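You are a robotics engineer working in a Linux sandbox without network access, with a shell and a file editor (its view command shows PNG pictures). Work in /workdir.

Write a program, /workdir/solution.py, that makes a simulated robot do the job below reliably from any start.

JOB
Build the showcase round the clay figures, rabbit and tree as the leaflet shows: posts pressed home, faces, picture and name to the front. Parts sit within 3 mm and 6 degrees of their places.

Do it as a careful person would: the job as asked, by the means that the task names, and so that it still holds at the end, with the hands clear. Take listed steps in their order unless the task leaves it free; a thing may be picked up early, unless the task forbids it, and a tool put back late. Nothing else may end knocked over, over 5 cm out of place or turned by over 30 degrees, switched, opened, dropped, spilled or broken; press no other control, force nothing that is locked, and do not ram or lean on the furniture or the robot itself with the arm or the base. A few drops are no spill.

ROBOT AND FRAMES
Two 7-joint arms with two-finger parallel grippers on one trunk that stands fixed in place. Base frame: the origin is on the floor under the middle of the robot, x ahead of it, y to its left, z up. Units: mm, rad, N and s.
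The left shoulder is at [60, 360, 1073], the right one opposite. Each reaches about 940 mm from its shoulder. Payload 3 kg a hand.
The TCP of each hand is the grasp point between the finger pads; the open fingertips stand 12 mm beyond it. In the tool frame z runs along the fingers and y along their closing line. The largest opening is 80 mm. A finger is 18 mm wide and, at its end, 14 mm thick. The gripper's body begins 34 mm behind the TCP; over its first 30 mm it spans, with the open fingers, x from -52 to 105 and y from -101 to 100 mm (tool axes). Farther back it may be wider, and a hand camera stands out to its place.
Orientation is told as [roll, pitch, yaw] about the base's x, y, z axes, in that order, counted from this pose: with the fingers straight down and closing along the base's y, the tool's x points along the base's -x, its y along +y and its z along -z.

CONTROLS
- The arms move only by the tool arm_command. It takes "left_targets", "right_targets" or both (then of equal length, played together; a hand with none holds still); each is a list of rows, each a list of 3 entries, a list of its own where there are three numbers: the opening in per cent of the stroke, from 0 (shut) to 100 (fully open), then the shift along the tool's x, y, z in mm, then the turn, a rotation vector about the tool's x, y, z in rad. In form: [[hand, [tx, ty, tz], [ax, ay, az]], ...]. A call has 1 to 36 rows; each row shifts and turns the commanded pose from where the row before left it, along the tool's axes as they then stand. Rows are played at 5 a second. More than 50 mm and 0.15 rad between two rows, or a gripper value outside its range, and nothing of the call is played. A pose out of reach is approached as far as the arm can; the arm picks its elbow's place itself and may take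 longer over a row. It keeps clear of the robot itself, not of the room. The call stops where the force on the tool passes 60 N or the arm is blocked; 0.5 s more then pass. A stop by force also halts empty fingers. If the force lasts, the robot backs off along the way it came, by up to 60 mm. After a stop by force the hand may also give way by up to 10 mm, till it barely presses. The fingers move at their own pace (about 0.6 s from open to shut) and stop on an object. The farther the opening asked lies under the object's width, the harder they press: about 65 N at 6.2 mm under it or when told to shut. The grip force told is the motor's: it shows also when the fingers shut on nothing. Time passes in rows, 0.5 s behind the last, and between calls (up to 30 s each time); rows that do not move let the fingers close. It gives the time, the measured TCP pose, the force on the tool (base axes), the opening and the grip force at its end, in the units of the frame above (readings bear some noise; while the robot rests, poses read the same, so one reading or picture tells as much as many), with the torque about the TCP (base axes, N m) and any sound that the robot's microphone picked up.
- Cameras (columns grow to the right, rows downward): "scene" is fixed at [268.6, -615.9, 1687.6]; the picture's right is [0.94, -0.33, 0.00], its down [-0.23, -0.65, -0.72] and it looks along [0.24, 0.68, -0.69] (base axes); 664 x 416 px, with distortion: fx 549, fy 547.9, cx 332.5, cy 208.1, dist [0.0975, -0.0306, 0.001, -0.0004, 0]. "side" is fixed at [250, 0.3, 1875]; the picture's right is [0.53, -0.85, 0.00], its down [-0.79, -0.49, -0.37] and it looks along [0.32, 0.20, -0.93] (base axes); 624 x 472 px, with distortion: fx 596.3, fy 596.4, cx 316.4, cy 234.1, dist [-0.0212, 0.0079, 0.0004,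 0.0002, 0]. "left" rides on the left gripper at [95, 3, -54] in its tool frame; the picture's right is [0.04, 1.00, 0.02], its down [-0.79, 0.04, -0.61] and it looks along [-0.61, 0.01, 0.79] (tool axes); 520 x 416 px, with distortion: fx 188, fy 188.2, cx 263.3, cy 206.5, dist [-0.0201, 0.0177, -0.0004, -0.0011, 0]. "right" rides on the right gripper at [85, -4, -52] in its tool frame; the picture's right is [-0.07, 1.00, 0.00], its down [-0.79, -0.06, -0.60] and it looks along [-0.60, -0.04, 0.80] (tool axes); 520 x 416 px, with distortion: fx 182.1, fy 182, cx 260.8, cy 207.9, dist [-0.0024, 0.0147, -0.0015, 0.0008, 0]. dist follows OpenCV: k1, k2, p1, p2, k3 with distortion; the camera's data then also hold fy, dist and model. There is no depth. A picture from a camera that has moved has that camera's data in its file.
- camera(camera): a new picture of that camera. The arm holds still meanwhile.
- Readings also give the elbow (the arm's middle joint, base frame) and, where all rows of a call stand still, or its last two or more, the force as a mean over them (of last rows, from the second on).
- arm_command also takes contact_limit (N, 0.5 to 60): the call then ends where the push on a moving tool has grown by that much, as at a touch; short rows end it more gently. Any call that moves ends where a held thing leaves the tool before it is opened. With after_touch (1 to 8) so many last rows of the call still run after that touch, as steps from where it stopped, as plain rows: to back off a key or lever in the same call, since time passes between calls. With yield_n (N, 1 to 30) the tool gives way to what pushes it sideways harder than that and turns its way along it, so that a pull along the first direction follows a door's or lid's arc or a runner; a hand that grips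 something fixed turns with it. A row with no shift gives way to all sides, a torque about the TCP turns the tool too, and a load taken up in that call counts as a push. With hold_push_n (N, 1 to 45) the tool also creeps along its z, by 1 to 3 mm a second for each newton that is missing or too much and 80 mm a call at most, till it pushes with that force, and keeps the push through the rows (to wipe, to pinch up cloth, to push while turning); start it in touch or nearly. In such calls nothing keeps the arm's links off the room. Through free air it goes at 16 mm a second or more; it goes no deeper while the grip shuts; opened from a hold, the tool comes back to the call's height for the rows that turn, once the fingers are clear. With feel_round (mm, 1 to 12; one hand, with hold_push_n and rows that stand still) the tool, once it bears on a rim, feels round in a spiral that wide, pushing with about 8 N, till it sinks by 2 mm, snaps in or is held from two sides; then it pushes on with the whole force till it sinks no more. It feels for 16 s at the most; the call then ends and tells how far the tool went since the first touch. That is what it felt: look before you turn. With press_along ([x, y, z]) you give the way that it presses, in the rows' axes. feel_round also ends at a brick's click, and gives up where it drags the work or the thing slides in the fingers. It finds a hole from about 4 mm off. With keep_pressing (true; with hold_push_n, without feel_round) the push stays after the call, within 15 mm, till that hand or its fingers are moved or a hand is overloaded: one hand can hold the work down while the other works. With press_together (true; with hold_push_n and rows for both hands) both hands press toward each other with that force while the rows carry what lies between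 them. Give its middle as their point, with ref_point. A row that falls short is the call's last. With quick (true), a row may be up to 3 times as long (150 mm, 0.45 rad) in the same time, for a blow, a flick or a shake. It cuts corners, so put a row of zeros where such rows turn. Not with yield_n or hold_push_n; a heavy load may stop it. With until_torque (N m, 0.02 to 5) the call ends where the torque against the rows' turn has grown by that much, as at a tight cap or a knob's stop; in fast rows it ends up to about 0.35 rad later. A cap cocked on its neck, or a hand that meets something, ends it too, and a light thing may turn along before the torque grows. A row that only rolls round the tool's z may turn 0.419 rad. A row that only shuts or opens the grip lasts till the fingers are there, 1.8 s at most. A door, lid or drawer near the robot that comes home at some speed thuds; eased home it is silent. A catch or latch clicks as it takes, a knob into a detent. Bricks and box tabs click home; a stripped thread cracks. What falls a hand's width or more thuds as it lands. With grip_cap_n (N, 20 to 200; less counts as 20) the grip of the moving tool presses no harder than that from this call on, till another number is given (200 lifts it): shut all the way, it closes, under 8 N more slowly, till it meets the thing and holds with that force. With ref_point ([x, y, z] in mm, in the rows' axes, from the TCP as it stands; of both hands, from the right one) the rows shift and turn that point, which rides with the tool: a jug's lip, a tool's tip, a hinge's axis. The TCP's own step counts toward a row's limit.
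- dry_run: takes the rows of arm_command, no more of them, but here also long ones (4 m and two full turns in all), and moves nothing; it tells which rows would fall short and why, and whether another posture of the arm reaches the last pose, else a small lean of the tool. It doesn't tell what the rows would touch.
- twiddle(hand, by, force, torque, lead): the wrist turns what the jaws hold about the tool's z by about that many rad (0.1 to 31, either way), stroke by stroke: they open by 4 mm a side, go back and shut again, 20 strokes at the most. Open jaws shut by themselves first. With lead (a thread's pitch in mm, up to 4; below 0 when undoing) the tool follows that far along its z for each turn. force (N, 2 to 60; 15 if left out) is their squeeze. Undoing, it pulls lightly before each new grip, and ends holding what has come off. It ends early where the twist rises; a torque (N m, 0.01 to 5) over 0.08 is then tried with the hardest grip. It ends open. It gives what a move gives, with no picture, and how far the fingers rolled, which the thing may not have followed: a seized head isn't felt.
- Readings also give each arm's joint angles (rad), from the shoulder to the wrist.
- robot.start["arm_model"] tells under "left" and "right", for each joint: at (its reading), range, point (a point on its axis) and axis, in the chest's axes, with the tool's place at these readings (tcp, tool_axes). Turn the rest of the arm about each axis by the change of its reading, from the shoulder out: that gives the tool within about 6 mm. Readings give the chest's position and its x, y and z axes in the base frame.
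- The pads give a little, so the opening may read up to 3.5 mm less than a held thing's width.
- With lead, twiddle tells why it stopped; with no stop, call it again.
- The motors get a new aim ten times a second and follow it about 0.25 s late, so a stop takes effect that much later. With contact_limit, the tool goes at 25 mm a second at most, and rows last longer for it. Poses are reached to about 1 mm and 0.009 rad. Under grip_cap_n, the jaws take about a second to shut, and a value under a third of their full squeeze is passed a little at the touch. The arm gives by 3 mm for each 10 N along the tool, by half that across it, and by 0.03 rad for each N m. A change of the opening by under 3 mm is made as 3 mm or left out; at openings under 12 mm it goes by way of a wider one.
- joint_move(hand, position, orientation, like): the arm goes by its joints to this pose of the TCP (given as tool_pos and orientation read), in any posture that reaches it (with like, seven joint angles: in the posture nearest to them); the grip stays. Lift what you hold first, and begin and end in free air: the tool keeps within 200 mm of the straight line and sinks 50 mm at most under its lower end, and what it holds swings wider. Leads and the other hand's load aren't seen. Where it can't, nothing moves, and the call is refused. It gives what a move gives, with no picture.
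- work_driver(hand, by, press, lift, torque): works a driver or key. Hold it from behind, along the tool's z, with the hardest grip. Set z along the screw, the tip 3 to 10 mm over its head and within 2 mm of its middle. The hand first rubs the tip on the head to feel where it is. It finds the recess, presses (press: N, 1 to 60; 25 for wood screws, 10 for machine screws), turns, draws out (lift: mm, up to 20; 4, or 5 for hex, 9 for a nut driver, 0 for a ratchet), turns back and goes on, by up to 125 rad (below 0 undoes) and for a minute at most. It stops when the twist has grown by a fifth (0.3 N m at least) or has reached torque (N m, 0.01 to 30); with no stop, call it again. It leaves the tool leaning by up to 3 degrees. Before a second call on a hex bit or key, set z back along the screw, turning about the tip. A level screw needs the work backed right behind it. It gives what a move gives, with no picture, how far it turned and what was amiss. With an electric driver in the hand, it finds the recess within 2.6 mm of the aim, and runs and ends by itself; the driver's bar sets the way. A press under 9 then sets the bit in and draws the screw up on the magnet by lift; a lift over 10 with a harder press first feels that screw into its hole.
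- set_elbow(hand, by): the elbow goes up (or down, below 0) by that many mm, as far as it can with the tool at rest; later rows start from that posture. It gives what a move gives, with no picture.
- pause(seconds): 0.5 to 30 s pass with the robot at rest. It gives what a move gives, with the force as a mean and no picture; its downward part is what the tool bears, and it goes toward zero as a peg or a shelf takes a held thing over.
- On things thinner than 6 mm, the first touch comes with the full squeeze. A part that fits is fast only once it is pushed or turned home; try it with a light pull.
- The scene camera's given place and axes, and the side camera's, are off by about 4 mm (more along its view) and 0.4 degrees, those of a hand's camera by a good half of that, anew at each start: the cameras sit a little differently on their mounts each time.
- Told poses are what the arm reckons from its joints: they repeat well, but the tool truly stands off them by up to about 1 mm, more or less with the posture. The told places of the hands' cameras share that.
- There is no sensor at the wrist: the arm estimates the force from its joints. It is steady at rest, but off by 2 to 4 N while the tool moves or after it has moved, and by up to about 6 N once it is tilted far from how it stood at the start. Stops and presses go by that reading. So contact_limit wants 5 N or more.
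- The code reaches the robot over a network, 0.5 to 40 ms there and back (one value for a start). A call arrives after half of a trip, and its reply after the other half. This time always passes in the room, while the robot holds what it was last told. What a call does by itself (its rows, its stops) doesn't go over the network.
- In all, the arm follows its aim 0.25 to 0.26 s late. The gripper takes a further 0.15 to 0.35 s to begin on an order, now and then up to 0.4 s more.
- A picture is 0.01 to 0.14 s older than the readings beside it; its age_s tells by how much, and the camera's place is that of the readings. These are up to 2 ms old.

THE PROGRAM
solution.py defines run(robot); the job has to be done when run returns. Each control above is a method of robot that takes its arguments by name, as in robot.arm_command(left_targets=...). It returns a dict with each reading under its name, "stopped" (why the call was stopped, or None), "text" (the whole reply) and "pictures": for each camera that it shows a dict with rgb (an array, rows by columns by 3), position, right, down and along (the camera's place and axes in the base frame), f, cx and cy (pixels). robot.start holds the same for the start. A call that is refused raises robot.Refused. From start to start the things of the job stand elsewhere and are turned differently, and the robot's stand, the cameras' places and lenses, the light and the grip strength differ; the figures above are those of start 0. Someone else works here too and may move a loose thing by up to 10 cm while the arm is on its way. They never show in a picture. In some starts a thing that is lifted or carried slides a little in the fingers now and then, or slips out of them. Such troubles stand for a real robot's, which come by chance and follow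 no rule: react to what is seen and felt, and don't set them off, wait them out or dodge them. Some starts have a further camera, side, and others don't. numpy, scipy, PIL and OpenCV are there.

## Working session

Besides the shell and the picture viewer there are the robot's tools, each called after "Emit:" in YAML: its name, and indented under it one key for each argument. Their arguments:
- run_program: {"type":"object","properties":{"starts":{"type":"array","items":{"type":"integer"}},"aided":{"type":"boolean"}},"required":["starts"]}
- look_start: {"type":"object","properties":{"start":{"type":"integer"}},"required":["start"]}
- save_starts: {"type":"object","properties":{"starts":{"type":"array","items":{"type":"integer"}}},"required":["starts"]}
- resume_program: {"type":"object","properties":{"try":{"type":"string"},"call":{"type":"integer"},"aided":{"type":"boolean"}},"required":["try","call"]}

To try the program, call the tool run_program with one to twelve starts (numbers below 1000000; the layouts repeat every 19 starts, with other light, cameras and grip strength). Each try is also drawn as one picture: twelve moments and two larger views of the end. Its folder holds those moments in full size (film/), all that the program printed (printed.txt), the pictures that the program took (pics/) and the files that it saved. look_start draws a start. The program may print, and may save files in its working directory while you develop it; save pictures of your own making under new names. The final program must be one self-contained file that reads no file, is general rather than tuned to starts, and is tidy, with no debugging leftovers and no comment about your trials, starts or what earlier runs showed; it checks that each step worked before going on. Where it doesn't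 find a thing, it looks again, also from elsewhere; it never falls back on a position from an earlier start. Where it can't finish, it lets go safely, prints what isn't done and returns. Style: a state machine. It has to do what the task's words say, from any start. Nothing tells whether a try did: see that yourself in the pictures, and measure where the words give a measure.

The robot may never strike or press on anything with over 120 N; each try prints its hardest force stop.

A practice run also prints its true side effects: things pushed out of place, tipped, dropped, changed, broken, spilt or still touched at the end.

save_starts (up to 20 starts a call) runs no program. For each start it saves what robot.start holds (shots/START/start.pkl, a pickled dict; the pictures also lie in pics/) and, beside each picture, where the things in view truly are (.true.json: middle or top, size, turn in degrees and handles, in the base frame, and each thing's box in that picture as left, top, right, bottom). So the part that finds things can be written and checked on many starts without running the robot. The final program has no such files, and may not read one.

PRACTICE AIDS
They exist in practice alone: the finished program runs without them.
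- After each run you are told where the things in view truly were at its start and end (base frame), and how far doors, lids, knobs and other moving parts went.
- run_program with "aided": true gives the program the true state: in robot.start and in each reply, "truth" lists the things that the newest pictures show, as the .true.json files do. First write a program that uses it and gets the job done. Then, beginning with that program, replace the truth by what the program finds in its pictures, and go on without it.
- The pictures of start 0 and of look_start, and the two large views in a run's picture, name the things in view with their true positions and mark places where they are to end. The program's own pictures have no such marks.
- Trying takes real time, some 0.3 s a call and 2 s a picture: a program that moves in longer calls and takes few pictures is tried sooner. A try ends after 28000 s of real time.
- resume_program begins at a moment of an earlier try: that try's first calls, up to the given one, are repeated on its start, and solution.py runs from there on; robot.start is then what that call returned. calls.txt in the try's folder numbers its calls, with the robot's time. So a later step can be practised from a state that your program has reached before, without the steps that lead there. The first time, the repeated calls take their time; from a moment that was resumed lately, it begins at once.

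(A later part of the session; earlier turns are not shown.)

```bash
cd /workdir && ls -d */ && ls -d tries/* 2>/dev/null | tail -20; ls -d runs/* 2>/dev/null | tail -20
```

```text
__pycache__/
dev/
old/
pics/
runs/
shots/
src/
start0/
v/
runs/036_start536
runs/036_start538
runs/036_start541
runs/037_start538
runs/038_start538
runs/039_start541
runs/040_start538
runs/041_start538
runs/042_start546
runs/042_start547
runs/042_start548
runs/042_start549
runs/042_start550
runs/042_start551
runs/042_start552
runs/042_start553
runs/042_start554
runs/042_start555
runs/042_start556
runs/042_start557
```

```bash
cd /workdir; for s in 551 552; do echo == $s; ls runs/042_start$s; cat runs/042_start$s/printed.txt; done
```

```text
== 551
calls.txt
film
film.png
pics
printed.txt
solution.py
Setback: the left arm did not get there (stopped in row 13 (left hand): the held thing left the tool; the commanded pose is now the measured one)
Setback: the right arm did not get there (stopped in row 7 (right hand): the held thing left the tool; the commanded pose is now the measured one)
Setback: the fingers did not get the post
Setback: there is no room to take the post
Setback: there is no room to take the post
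Setback: there is no room to take the post
Setback: there is no room to take the post
Setback: there is no room to take the post
Setback: there is no room to take the post
Not done: post, backdrop, narrow pane, narrow pane, wide pane, lid, name plate
== 552
calls.txt
film
film.png
pics
printed.txt
solution.py
Setback: the right arm did not get there (stopped in row 4 (right hand): the held thing left the tool; the commanded pose is now the measured one)
Setback: there is no room to take the post
Setback: there is no room to take the post
Setback: there is no room to take the post
Setback: there is no room to take the post
Setback: there is no room to take the post
Not done: post, backdrop, narrow pane, narrow pane, wide pane, lid, name plate
```

```bash
cd /workdir && wc -l src/*.py && cat src/90_job.py
```

```text
    13 src/00_head.py
   257 src/10_vision.py
   234 src/20_arm.py
   109 src/30_plinth.py
    60 src/40_survey.py
   132 src/50_plan.py
   130 src/60_figures.py
   613 src/70_parts.py
   225 src/80_bench.py
   307 src/90_job.py
  2080 total


# ---------------------------------------------------------------- the job

PECKS = [(0, 0)] + [(r * math.cos(a), r * math.sin(a)) for r, count in ((1.2, 4), (2.4, 8)) for a in turns(count)]
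SETBACKS = 10


class Job:
    """The state machine. A state does one step, checks it and returns the next state."""

    def __init__(self, robot):
        self.robot, self.steps = robot, leaflet()
        self.bench = Bench(robot, sum(self.steps, []))
        self.part, self.plan, self.goal = None, None, None
        self.setbacks, self.begun, self.barred, self.doubted = 0, False, [], {}

    def run(self):
        state = self.survey
        while state:
            try:
                state = state()
            except (Trouble, self.robot.Refused, ValueError, cv2.error) as trouble:
                print(f"Setback: {trouble}")
                self.setbacks += 1
                state = self.recover if self.setbacks < SETBACKS + 4 else None
        missing = [part.name for part in self.bench.parts if not part.built]
        print(f"Not done: {', '.join(missing)}" if missing else "The showcase is built.")

    def goal_frame(self):
        return self.bench.plinth.frame.carry(self.goal)

    def way_out(self, pose, rise):
        """The poses by which the hand rises from the pose."""
        bench = self.bench
        if not (self.part and self.part.standoff and bench.on_plinth(bench.arm.board.to_local(pose[:3]))):
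            return [shifted(pose, rise * UP)]
        back, free = -self.part.standoff * axes_of(pose)[:, 2] * (1, 1, 0), (self.part.entry + 4) * UP
        return [shifted(pose, free), shifted(pose, free + back), shifted(pose, rise * UP + back)]

    def doubt(self, thing):
        """Asks for a closer look at a thing that seems to have been moved, unless one has just found it in its place."""
        if np.linalg.norm(thing.frame.origin - self.doubted.get(thing, math.inf)) > 4:
            self.doubted[thing] = thing.frame.origin
            raise Trouble(f"the {thing.name} seems to have been moved")

    def in_hand(self):
        width = self.plan.grasp.width
        return -min(4.5, width / 2) < self.bench.arm.opening - width < 4.0 + 12 * min(tilt_of(self.plan.source), 0.4)

    def look_at_load(self):
        """A picture with the part masked, and the part's frame in the tool's axes as that picture shows it.

        A figure that hangs about upright is taken to be midway between where it was gripped and where it seems to be."""
        bench, part = self.bench, self.part
        if not self.in_hand():
            raise Trouble(f"the {part.name} slipped out of the fingers")
        shot = bench.arm.look()
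        frame = shot.tool.carry(part.measure_held(bench.held, shot)[1])
        midway = stood_up(frame).shifted((shot.tool.carry(bench.held).origin - frame.origin) * (0.5, 0.5, 0))
        held = shot.tool.sees(midway if tilt_of(frame) < part.sway else frame)
        return shot.without(frame.to_base(part.hull())), held

    def hover(self, frame):
        """Takes the part to a little over the frame."""
        bench = self.bench
        bench.travel(self.way_out(bench.arm.holding(bench.held, frame), bench.depth_at(self.part, frame) + 26)[-1])

    def set_in(self, frame):
        """Lowers the part to the frame, trying a little aside where it lands on a rim; tells whether it got there."""
        part, arm = self.part, self.bench.arm
        pose, depth = arm.holding(self.bench.held, frame), self.bench.depth_at(part, frame)
        way = self.way_out(pose, depth + 4)[::-1]
        arm.move(at_height(way[0], arm.aim[2]), step=10, settle=1)
        arm.feel_along(way)
        if depth < 3:
            arm.feel(shifted(pose, -UP), step=2.0)
            return True
        for aside in PECKS:
            aim = shifted(pose, arm.board.axes @ (*aside, 0))
            if any(aside):
                arm.move(shifted(arm.aim, 4 * UP), at_height(aim, arm.aim[2] + 4), step=10, settle=1)
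            arm.feel(shifted(aim, -0.6 * part.push * UP * (not part.guided)), part.push, 2.0)
            if not self.in_hand():
                raise Trouble(f"the {part.name} slipped out of the fingers")
            if arm.pose[2] - pose[2] < min(part.give, 0.6 * depth) or arm.snapped:
                return True
        return False

    def push_home(self):
        arm = self.bench.arm
        deep = shifted(arm.aim, -30 * UP)
        for force in (30, 42, 55):
            if not arm.snapped:
                arm.feel(deep, force, 2.0)

    def let_go(self):
        """Opens the fingers a little and rises till they may open wide."""
        bench, arm = self.bench, self.bench.arm
        arm.play([at_height(arm.aim, arm.pose[2])])
        loose = arm.opening + RELEASE / 2 * (arm.asked == 0)
        arm.grip(max(loose, self.plan.grasp.width + RELEASE if self.plan else 0))
        bench.load = None
        way = self.way_out(arm.aim, 40)
        arm.move(*way[:-1], bench.lifted_clear(way[-1], 10), step=12)

    def survey(self):
        guesses = [(620, 20), (620, 250), (620, -200)]
        for arm in self.bench.arms.values():
            for each in self.bench.arms.values():
                each.move(at_height(each.aim, each.rest[2]), each.rest)
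            survey(arm, guesses)
            guesses.insert(0, arm.board.origin[:2])
            self.bench.arm = arm
        return self.scan

    def scan(self):
        """Looks over the parts of the first step that is not done, and settles on one of them."""
        bench = self.bench
        waiting = next(filter(None, ([part for part in step if not part.built] for step in self.steps)), None)
        if not waiting or self.setbacks >= SETBACKS:
            return self.finish
        figures = [part for part in bench.parts if isinstance(part, Figure) and not part.built and part not in waiting]
        bench.scan(waiting + figures, self.barred)
        unseen = [part for part in bench.parts if isinstance(part, (Lid, Plate)) and not (part.frame or part.fallen)]
        if unseen and any(part.frame and part.lying for part in waiting):
            bench.scan(unseen, [])
        if not (self.begun and self.part in waiting):
            bench.pair_off(waiting)
            self.part = bench.easiest(waiting)
        return self.inspect

    def inspect(self):
        """At a second look, a part that stands and has not been handled yet need not show quite so clearly."""
        part = self.part
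        if part.frame and self.bench.inspect(part, lenient=not self.begun):
            return self.choose
        if part.frame and part.fallen:
            self.barred.append((*part.middle(part.frame)[:2], 0, 0, 0, 12, 0))
        part.frame = None
        part.lose()
        self.setbacks += 1
        raise Trouble(f"the {part.name} was not found")

    def choose(self):
        bench, part = self.bench, self.part
        if part.at_home(bench.plinth.frame, 0.005 * min(self.setbacks - 1, 6)):
            if part.snaps and not part.clicked:
                return self.press_down
            part.built, part.fallen = True, False
            self.setbacks, self.begun, self.barred, self.doubted = 0, False, [], {}
            return self.scan
        if self.setbacks >= SETBACKS:
            return self.finish
        for _, plan in itertools.islice(bench.plans(part), 12):
            bench.use(plan.arm)
            held = held_by(plan.grasp, plan.arm.board.scale)
            ends = [plan.arm.holding(held, frame) for frame in (plan.source, plan.goal)]
            if plan.arm.can_follow([shifted(end, rise * UP) for end in ends for rise in (140, 0, 140)]):
                self.plan, self.goal = plan, bench.plinth.frame.sees(plan.goal)
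                return self.approach
        self.begun = False
        self.setbacks += 1
        raise Trouble(f"there is no room to take the {part.name}")

    def approach(self):
        bench, part, (arm, grasp, source, _) = self.bench, self.part, self.plan
        bench.use(arm)
        pose = arm.holding(held_by(grasp, arm.board.scale), source)
        seen = arm.board.carry(as_gripped(part.frame, grasp))
        arm.asked = STROKE
        over = self.way_out(np.r_[seen.to_base(grasp.point), pose[3:]], part.height - grasp.point[2] + 24)[-1]
        bench.travel(bench.lifted_clear(over, 8))
        if part.loose and not part.fallen:
            shot = arm.look()
            score, frame = part.measure(seen, [shot])
            if score < 0.6 * part.sure or np.any(np.abs((frame.origin - seen.origin) @ shot.tool.axes) > (8, 3, 8)):
                self.doubt(part)
        return self.grip

    def grip(self):
        """Fingers that stop too wide on a figure have caught the rim of its base, and try again a little higher."""
        bench, part, (arm, grasp, source, _) = self.bench, self.part, self.plan
        held = held_by(grasp, arm.board.scale)
        pose = arm.holding(held, source)
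        arm.grip(grasp.opening)
        flat = part.lying and isinstance(part, Slab)
        if arm.feel(at_height(arm.aim, pose[2] - 4 * flat)) and arm.pose[2] > pose[2] + 1.5 + flat:
            raise Trouble(f"the fingers met something beside the {part.name}")
        arm.move(at_height(pose, arm.pose[2] + 0.2) if flat else pose, step=4)
        arm.grip(0, GENTLE if part.guided and tilt_of(source) > 0.1 else part.squeeze)
        if isinstance(part, Figure) and not self.in_hand() and arm.opening > grasp.width:
            arm.grip(arm.opening + RELEASE / 2)
            arm.move(shifted(arm.aim, 3 * UP), step=4, settle=1)
            arm.grip(0, part.squeeze)
        if not self.in_hand():
            raise Trouble(f"the fingers did not get the {part.name}")
        miss = frame_of(arm.pose).sees(frame_of(pose))
        miss = np.r_[miss.origin, cv2.Rodrigues(miss.axes)[0].ravel()] * (1, 0, 1, 0, 1, 0)
        bench.load, bench.held, self.begun = part, held.nudged(LEVEL, miss), True
        return self.lift

    def lift(self):
        """Lifts the part a little; one that slides in the fingers goes back down the way it came."""
        part, arm = self.part, self.bench.arm
        way = [arm.aim, *self.way_out(arm.aim, 40)]
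        if arm.feel_along(way[1:], 30):
            raise Trouble(f"the {part.name} is stuck")
        arm.grip(0, part.squeeze)
        slide = axes_of(arm.pose) @ self.look_at_load()[1].to_base(self.plan.grasp.point)
        if slide @ -UP < 7:
            return self.carry
        arm.feel_along(way[-2::-1])
        part.lose()
        self.let_go()
        raise Trouble(f"the {part.name} has slid in the fingers")

    def carry(self):
        self.hover(self.goal_frame())
        return self.align

    def align(self):
        bench, plinth = self.bench, self.bench.plinth
        shot, bench.held = self.look_at_load()
        if bench.on_plinth(self.goal_frame().origin) and not bench.confirm(plinth, plinth.frame, [shot], 0.85):
            self.doubt(plinth)
        return self.insert

    def insert(self):
        """A pane that is held near one end keeps to that end's groove, where a touch cannot swing it in the fingers."""
        if not self.set_in(self.goal_frame().child((0.02 * self.plan.grasp.point[0] * self.part.guided, 0, 0))):
            raise Trouble(f"the {self.part.name} did not go in")
        return self.press if self.part.snaps and self.bench.on_plinth(self.goal_frame().origin) else self.release

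    def press(self):
        self.push_home()
        return self.release

    def press_down(self):
        """Presses a post that has not clicked home yet with a shut hand."""
        bench, arm, part = self.bench, self.bench.arm, self.part
        top = view_pose(arm, arm.board, bench.plinth.frame.carry(part.home).to_base((6, 0, part.height + 12)), 0.0)
        bench.travel(shifted(top, 20 * UP))
        arm.grip(0)
        part.clicked = True
        self.push_home()
        arm.move(shifted(top, 30 * UP), step=12)
        return self.choose

    def release(self):
        bench, part = self.bench, self.part
        part.frame = bench.plinth.frame.carry(part.home if part.guided else self.goal)
        part.fallen, part.clicked = part.lying, bench.arm.snapped
        self.let_go()
        self.setbacks += 1
        return self.choose if part.guided else self.check

    def check(self):
        bench, part = self.bench, self.part
        shots = bench.close_shots(part)
        hull = bench.arm.board.carry(part.frame).to_base(part.hull())
        bench.confirm(bench.plinth, bench.plinth.frame, [shot.without(hull) for shot in shots])
        if not bench.confirm(part, bench.plinth.frame.carry(self.goal), shots, 0.7):
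            part.lose()
            raise Trouble(f"the {part.name} is not where it was put")
        return self.choose

    def recover(self):
        """Takes a part that is still in the hand back to where it came from, and starts on it anew."""
        bench, arm = self.bench, self.bench.arm
        if not all(each.board for each in bench.arms.values()):
            return self.survey if self.setbacks < 3 else None
        if arm.stalled and arm.cramped():
            arm.unwind()
        if bench.load and self.in_hand():
            if self.setbacks <= SETBACKS:
                arm.move(*self.way_out(arm.aim, 20), step=10)
                self.part.frame = self.part.way_back(self.plan.source, bench.solids())
                self.hover(self.part.frame)
                self.set_in(self.part.frame)
            else:
                arm.feel(at_height(arm.aim, arm.board.origin[2]))
        elif bench.load:
            self.part.lose()
        self.let_go()
        return self.review

    def review(self):
        """Makes sure of the plinth and, while the case is open, of the figures on it."""
        bench, plinth = self.bench, self.bench.plinth
        shots = [bench.look_from(plinth.frame.to_base((aside, -40, 200)), 0.0) for aside in (-40, 40)]
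        if not (bench.confirm(plinth, plinth.frame, shots, 0.8)
                or bench.accept(plinth, bench.search(plinth, shots, plinth.frame.origin, 100, []), shots, 1.3)):
            self.doubted.pop(plinth, None)
        elif not any(part.built for part in bench.parts if isinstance(part, Pane)):
            for part in (part for part in bench.parts if part.built and isinstance(part, Figure)):
                if not bench.confirm(part, plinth.frame.carry(part.home), shots, 0.7):
                    part.lose()
                part.built = not part.fallen and part.at_home(plinth.frame, 0.04)
        return self.scan

    def finish(self):
        self.bench.park()


def run(robot):
    Job(robot).run()
```

View /workdir/runs/042_start552/film.png

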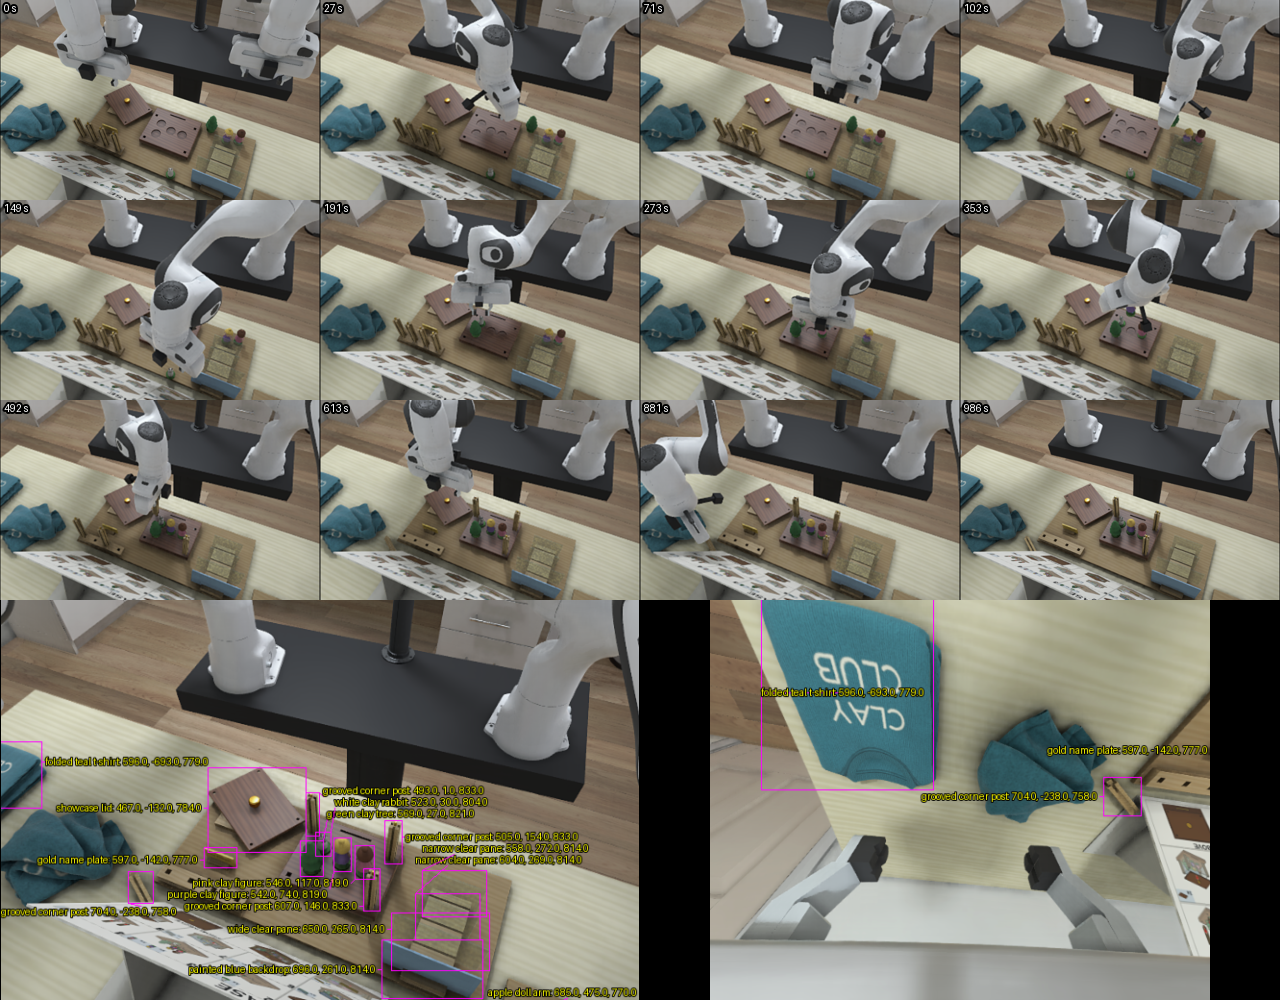

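```bash
cd /workdir && cat src/50_plan.py src/80_bench.py
```

```text
# ---------------------------------------------------------------- room for the hand

# Solids are upright prisms with rounded corners in the board's frame:
# x, y, yaw, half width, half depth, radius of the corners and top.

TABLE = (0, 310, 0, 900, 500, 0, -12)
BOARD = (5, 32, 0, 290, 125, 0, 0)
PANE_RACK = (-195, 67, 0, 35, 80, 0, 15)
POST_RACK = (205, 135, 0, 85, 15, 0, 14)
HOLDER = (205, 75, 0, 20, 12, 0, 8)
PAD = (210, -30, 0, 50, 40, 0, 10)
GROUND = [TABLE, BOARD, PANE_RACK, POST_RACK, HOLDER, PAD]
SLOTS = 0, 45, 90, 135
STOCK = ([(-195, y + 2, 0, half, 1.5, 5, 101) for y, half in zip(SLOTS, (42, 42, 67, 67))]
         + [(x, 135, 0, 8, 8, 0, 120) for x in (135, 181, 227, 273)])
KEEP_OFF = [(-620, 360, 0, 300, 300, 0, 50), (650, 350, 0, 300, 300, 0, 50)]
OPEN_SPOTS = [(x, -135, TABLE[6]) for x in (0, -140, 140)] + [(-190, -55, 0), (PAD[0], PAD[1], PAD[6])]
LEAFLET_NORMAL = np.array([0, -0.892, 0.451])

# A grasp has the TCP at a point of the thing. At yaw 0 the fingers close along its x and the camera
# is on its -y side; pitch leans the hand toward the camera's side, and roll turns all that about the thing's y.
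# spin is how far the closing fingers turn the thing about its z, and drag how far they shift it on the board.
Grasp = namedtuple("Grasp", "point yaw pitch width opening cost roll spin drag", defaults=[0.0, 0.0, np.zeros(3)])
Plan = namedtuple("Plan", "arm grasp source goal")


def box_points(low, high, step):
    """Points on the faces of a box."""
    sides = [np.linspace(a, b, max(2, math.ceil((b - a) / step) + 1)) for a, b in zip(low, high)]
    points = np.array(list(itertools.product(*sides)))
    return points[np.any((points == low) | (points == high), 1)]


FINGER_POINTS = np.vstack([box_points((-9, 0, -8), (9, 14.5, 12), 5), box_points((-10, 6, -16), (10, 21, -14), 5),
                           box_points((-11, 11, -34), (11, 27, -23), 6)])
BODY_POINTS = np.vstack([box_points((-21, -101, -70), (21, 101, -35), 12),
                         box_points((-32, -101, -110), (32, 101, -80), 30),
                         box_points((-53, -18, -83), (-30, 18, -45), 10),
                         box_points((80, -20, -60), (104, 20, -46), 10),
                         box_points((68, -20, -86), (116, 20, -60), 12),
                         box_points((-70, -70, -270), (70, 70, -112), 45)])


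def finger_points(opening):
    return np.vstack([(FINGER_POINTS + (0, opening / 2, 0)) * (1, s, 1) for s in (-1, 1)])


def hand_points(*openings):
    return np.vstack([BODY_POINTS, *map(finger_points, openings)])


def tips_over(floor, pitch, scale):
    """The height of a grasp at which the fingertips stay just over a floor."""
    return floor + (12 * abs(math.cos(pitch)) + 9 * abs(math.sin(pitch)) + 2) / scale


def held_by(grasp, scale):
    """The thing's frame in the tool's axes."""
    axes = (turn([0, grasp.roll, 0]) @ turn_z(grasp.yaw + math.pi / 2) @ turn([0, -grasp.pitch, 0]) @ FINGERS_DOWN).T
    return Frame(-scale * axes @ grasp.point, axes, scale)


def as_gripped(frame, grasp):
    return frame.shifted(grasp.drag).child((0, 0, 0), grasp.spin)


def beside(points, solids):
    """For each solid and point, how far the point lies beside the solid as seen from above."""
    x, y, yaw, width, depth, radius, _ = np.array(solids, float).T[:, :, None]
    flat = (points[:, 0] - x + 1j * (points[:, 1] - y)) * np.exp(-1j * yaw)
    dx, dy = np.abs(flat.real) - width, np.abs(flat.imag) - depth
    return np.hypot(np.maximum(dx, 0), np.maximum(dy, 0)) + np.minimum(np.maximum(dx, dy), 0) - radius


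def top_under(points, solids, margin=0.0):
    return np.max(np.where(beside(points, solids) < margin, np.array(solids)[:, 6:], TABLE[6]), 0)


def in_sight(points, eye, solids):
    steps = (points + np.arange(2, 150, 4)[:, None, None] * unit(eye - points)).reshape(-1, 3)
    return np.all((top_under(steps, solids, -0.5) < steps[:, 2]).reshape(-1, len(points)), 0)


def gap_to(points, solids):
    """The least distance from the points to the solids; heights are better known and count double."""
    aside, above = beside(points, solids), 2 * (points[:, 2] - np.array(solids)[:, 6:])
    return np.min(np.hypot(np.maximum(aside, 0), np.maximum(above, 0)) + np.minimum(np.maximum(aside, above), 0))


def clearance(arm, pose, opening, solids):
    """How near the hand comes to anything at this pose."""
    points = arm.board.to_local(frame_of(pose).to_base(hand_points(opening)))
    return arm.board.scale * min(gap_to(points, solids), np.min(arm.leaflet.to_local(points) @ LEAFLET_NORMAL) - 6)


def strain(arm, pose, rise, opening, solids):
    """What speaks against this pose; infinite where the arm cannot take it and rise from it."""
    twist, lean = abs(pose[3] - arm.easy_yaw(pose)), np.linalg.norm(pose[4:])
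    slack, fold = sorted([arm.slack(pose), arm.slack(shifted(pose, rise * UP))])
    if twist > 2.5 + 0.4 * lean or slack < 10 or fold > 465 or lean > 1.25:
        return math.inf
    room = clearance(arm, pose, opening, solids)
    tightness = math.inf if room < -0.5 else 40 * (room < 1.5) + max(9 - room, 0) ** 2 / 12
    return 0.1 * twist + max(twist - 1.8, 0) + 1.5 * lean + max(35 - slack, 0) ** 2 / 150 + tightness


def ranked_plans(arms, grasps, sources, goals, solids):
    """The plans with their costs, the cheapest first. A grasp's sources and the goals are frames with costs."""
    def strain_at(plan, frame, rise, opening):
        pose = plan.arm.holding(held_by(plan.grasp, plan.arm.board.scale), frame)
        return strain(plan.arm, pose, rise, opening, solids)

    def add(cost, plan, checked=False):
        if cost < math.inf:
            heapq.heappush(heap, (cost, next(order), plan, checked))

    heap, order = [], itertools.count()
    for grasp in grasps:
        for (rank, arm), (extra, source) in itertools.product(enumerate(arms), sources(grasp)):
            add(0.7 * rank + extra + grasp.cost, Plan(arm, grasp, as_gripped(source, grasp), None))
    while heap:
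        cost, _, plan, checked = heapq.heappop(heap)
        if checked:
            yield cost, plan
        elif plan.goal:
            add(cost + strain_at(plan, plan.goal, 140, plan.grasp.width + RELEASE), plan, True)
        else:
            cost += strain_at(plan, plan.source, 60, plan.grasp.opening)
            for extra, goal in goals:
                add(cost + extra, plan._replace(goal=goal))


# ---------------------------------------------------------------- moving and looking about the board

# Where the left hand looks from, with its yaw; the right hand's lookouts are their mirror images.
LOOKOUTS = [(-180, 20, 0.0), (-50, -50, 0.0), (-20, 90, -1.5), (-270, -20, 0.0)]
NO_PLAN = 100.0, None


class Bench:
    """Knows what stands where, and takes the working hand over it."""

    def __init__(self, robot, parts):
        self.arms = {side: Arm(robot, side) for side in ("right", "left")}
        self.arm = self.arms["right"]
        self.parts, self.plinth, self.stock = parts, Plinth(parts), list(STOCK)
        self.load, self.held = None, None

    def frame_of(self, thing):
        return self.plinth.frame.carry(thing.home) if thing.built else thing.frame

    def things(self, but=None):
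        """The solids of all things whose place is known."""
        known = [thing for thing in [self.plinth, *self.parts] if thing.frame and thing not in (but, self.load)]
        return [solid for thing in known for solid in thing.solids(self.frame_of(thing))]

    def solids(self, but=None):
        return GROUND + KEEP_OFF + self.stock + self.things(but)

    def on_plinth(self, place):
        return beside(place[None], self.plinth.solids(self.plinth.frame))[0, 0] < 0

    def depth_at(self, part, frame):
        """How deep the part stands in a seat, a groove or a rack at this frame."""
        sunk = top_under(frame.origin[None], GROUND)[0] - frame.origin[2] + part.foot
        return self.arm.board.scale * (part.entry if self.on_plinth(frame.origin) else sunk) * (tilt_of(frame) < 0.8)

    def note(self, thing, frame):
        """Takes a thing's frame from the working hand's base frame; a rack's place that it fills is no longer a guess."""
        thing.frame = self.arm.board.sees(frame)
        if thing is self.plinth:
            thing.frame = LEVEL.child(thing.frame.origin * (1, 1, 0), thing.frame.yaw)
        self.stock = [solid for solid in self.stock if np.linalg.norm(thing.frame.origin[:2] - solid[:2]) > 14]

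    def rise_for(self, pose, margin, floor=0.0):
        """How far the hand has to rise from the pose till it, with its load or with any opening, is over everything."""
        arm = self.arm
        if self.load:
            points = np.vstack([hand_points(arm.opening), self.held.to_base(self.load.hull())])
        else:
            points = hand_points(0, STROKE / 2, STROKE)
        points = arm.board.to_local(frame_of(pose).to_base(points))
        tops = np.maximum(top_under(points, self.solids(), margin), floor)
        leaflet_gap = arm.leaflet.to_local(points) @ LEAFLET_NORMAL
        return arm.board.scale * max(np.max(tops + margin - points[:, 2]), np.max(margin - leaflet_gap) / LEAFLET_NORMAL[2])

    def lifted_clear(self, pose, margin):
        return self.arm.within_reach(shifted(pose, max(self.rise_for(pose, margin), 0) * UP), 8.0)

    def travel(self, pose, settle=2):
        """Goes straight up, across and straight down to the pose."""
        arm = self.arm
        floor = 90.0 if np.linalg.norm(pose[:2] - arm.aim[:2]) > 40 else 0.0
        way = np.linspace(arm.aim, pose, 20)
        height = max(step[2] + self.rise_for(step, 16, floor) for step in way) + (14 if self.load else 0)
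        ends = [arm.within_reach(at_height(end, max(height, end[2])), 3.0) for end in (arm.aim, pose)]
        arm.move(ends[0], ends[0], ends[1], ends[1], pose, settle=settle)

    def park(self):
        self.travel(self.arm.rest, settle=0)

    def use(self, arm):
        if arm is not self.arm or arm.cramped():
            self.park()
            self.arm = arm
        if arm.cramped():
            arm.unwind()

    def look_from(self, place, yaw):
        arm = self.arm
        arm.asked = STROKE
        pose = view_pose(arm, arm.board, place, yaw)
        pose[3] = np.clip(pose[3], arm.easy_yaw(pose) - 2.4, arm.easy_yaw(pose) + 2.4)
        self.travel(self.lifted_clear(pose, 17))
        return arm.look()

    def close_shots(self, thing):
        if thing.fallen:
            top = np.r_[thing.middle(thing.frame)[:2], 115]
            return [self.look_from(top, self.arm.sign * yaw) for yaw in Figure.sights]
        top = thing.frame.to_base((0, 0, thing.height)) + 36 * UP
        return [self.look_from(top, self.arm.sign * yaw) for yaw in thing.sights]

    def weighed(self, thing, score, frame):
        """The match, with a lower score where the thing would lie sunk in the board or the table."""
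        axis = self.arm.board.to_local(frame.to_base(np.outer((0.1, 0.5, 0.9), thing.height * UP)))
        sunk = np.min(axis[:, 2] - top_under(axis, [TABLE, BOARD], -4)) < thing.recline[0] / 2 - 2.5
        return score * (0.7 if sunk and tilt_of(frame) > 0.8 else 1.0), frame

    def measured(self, thing, frame, shots):
        measure = thing.measure_fallen if thing.fallen and thing.falls() else thing.measure
        return measure(self.arm.board.carry(frame), shots)

    def accept(self, thing, match, shots, strictness=1.0):
        """Notes the match if it is good enough, and tells whether it is."""
        seen = match[0] > strictness * thing.sure
        if seen:
            self.note(thing, thing.oriented(match[1], shots))
        return seen

    def confirm(self, thing, frame, shots, strictness=1.0):
        """Measures the thing near the frame; tells whether the shots show it there."""
        return self.accept(thing, self.measured(thing, frame, shots), shots, strictness)

    def tiles(self, thing, near, reach, barred, fallen):
        """The free spots round a place, tile by tile, each at the height at which the thing would rest there."""
        plinth = [] if thing is self.plinth else self.plinth.solids(self.plinth.frame)
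        taken = KEEP_OFF + barred + [solid for solid in self.things(thing) if not (thing.fallen and solid in plinth)]
        for middle in level_shifts(reach, 40) + (*near[:2], 0):
            spots = middle + level_shifts(21, max(thing.grid, 3.0 * fallen))
            spots[:, 2] = top_under(spots, GROUND + plinth, 6)
            if thing.nest and not fallen:
                spots[beside(spots, thing.nest[:1])[0] < 0, 2] = thing.nest[1] - thing.foot
            spots = spots[np.all(beside(spots, taken if plinth else KEEP_OFF) > 4, 0) & (np.abs(spots[:, 1]) < 195)]
            if len(spots):
                yield spots

    def search(self, thing, shots, near, reach, barred):
        """The score and frame of the best match near a place, standing or, if need be, lying."""
        board = self.arm.board
        for other in self.parts:
            if other.name == thing.name and other is not thing and other.frame and other.hides:
                shots = [shot.without(board.carry(self.frame_of(other)).to_base(other.hull())) for shot in shots]
        matches = [match for lying in {False, thing.fallen}
                   for match in thing.matches(board, shots, self.tiles(thing, near, reach, barred, lying), lying)]
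        thing.facing = 0.0
        return max(matches, key=lambda match: match[0], default=(0.0, None))

    def scan(self, things, barred):
        """Looks from one lookout after another till all the things are clearly seen; each gets its likeliest frame."""
        best = dict.fromkeys(things, 0.0)
        for arm in sorted(self.arms.values(), key=lambda arm: arm.side != things[0].side):
            self.use(arm)
            for x, y, yaw in LOOKOUTS:
                shots = [self.look_from((arm.sign * x + aside, y, 200), arm.sign * yaw) for aside in (-30, 30)]
                best = {thing: score for thing, score in best.items()
                        if thing.fallen or not (thing.frame and self.confirm(thing, thing.frame, shots))}
                for thing in list(best):
                    score, frame = self.search(thing, shots, (arm.sign * x, y), 165, barred)
                    if self.accept(thing, (score, frame), shots):
                        del best[thing]
                    elif score > max(best[thing], 0.6 * thing.sure):
                        best[thing], thing.frame = score, arm.board.sees(frame)
                if not best:
                    return

    def locate(self, part, shots, lenient):
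        """Measures the part where it was last seen, or near there; tells whether it was found."""
        match = self.weighed(part, *self.measured(part, part.frame, shots))
        if part.fallen or match[0] <= part.sure:
            score, frame = self.search(part, shots, part.middle(part.frame), 0, [])
            if frame:
                match = max(match, self.weighed(part, score, frame), key=lambda each: each[0])
        strictness = 0.8 if lenient and tilt_of(match[1]) < 0.15 else 1.1
        return self.accept(part, match, shots, strictness if part.fallen else 1.0)

    def inspect(self, part, lenient):
        """Measures the part, and the figures beside it, from close by; tells whether it is there."""
        self.use(min(self.arms.values(), key=lambda arm: arm.sign * part.frame.origin[0] - 120 * (arm is self.arm)))
        shots = self.close_shots(part)
        if not self.locate(part, shots, lenient):
            return False
        for other in self.parts:
            if isinstance(other, Figure) and other is not part and other.frame and not other.built:
                if np.linalg.norm(other.frame.origin - part.frame.origin) < 120:
                    self.confirm(other, other.frame, shots)
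        return True

    def in_the_open(self, part, stances):
        """The part in each stance on each of the open spots where it has room."""
        solids = self.solids(part)
        for spot, stance in itertools.product(OPEN_SPOTS, stances):
            hull = stance.shifted(spot).to_base(part.hull())
            if top_under(hull, solids, 6).max() <= spot[2] and beside(hull, [TABLE]).max() < 0:
                yield stance.shifted(spot)

    def plans_to(self, part, goals, solids):
        scale = self.arm.board.scale
        arms = sorted(self.arms.values(), key=lambda arm: arm is not self.arm)
        grasps = part.low_grasps([solid for solid in solids if solid[6] < 25], scale) if part.lying else part.grasps(scale)
        return ranked_plans(arms, [grasp for grasp in grasps if part.fits_hand(grasp, scale)], part.sources, goals, solids)

    def plans(self, part):
        """The ways to take the part on; where it lies hemmed in, it is first laid where it can be stood up from."""
        @functools.cache
        def leads_on(frame):
            return tilt_of(frame) < 0.8 or next(self.plans_to(part.moved_to(frame), goals, solids), NO_PLAN)[0] < 35

        if not part.frame:
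            return iter(())
        solids, goals, beds = self.solids(part), part.goals(self.plinth.frame), []
        if part.lying:
            goals += [(12, stand) for stand in self.in_the_open(part, part.stands())]
            beds = [(20 + 2 * drop, bed.shifted(drop * UP)) for bed in self.in_the_open(part, part.beds()) for drop in (0, 5)]
        return (match for match in self.plans_to(part, goals + beds, solids) if leads_on(match[1].goal))

    def pair_off(self, parts):
        """The posts are all alike: from left to right they get the holes, the outer ones those at the back."""
        posts = [part for part in parts if isinstance(part, Post) and part.frame and not part.fallen
                 and not self.on_plinth(part.frame.origin)]
        frames = sorted((post.frame for post in posts), key=lambda frame: frame.origin[0])
        posts.sort(key=lambda post: post.home.origin[0] * (1 + (post.home.origin[1] > 0)))
        for post, frame in zip(posts, frames):
            post.frame = frame

    def easiest(self, parts):
        """The part that, together with the next one after it, takes the least strain; one that lies goes first."""
        def effort(part):
            first = next(self.plans(part), NO_PLAN)[0]
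            part.built = True
            second = min(next(self.plans(other), NO_PLAN)[0] for other in parts if other is not part)
            part.built = False
            return 1.2 * first + second - 15 * (first < NO_PLAN[0] and part.lying)

        return min(parts, key=effort) if len(parts) > 1 else parts[0]
```

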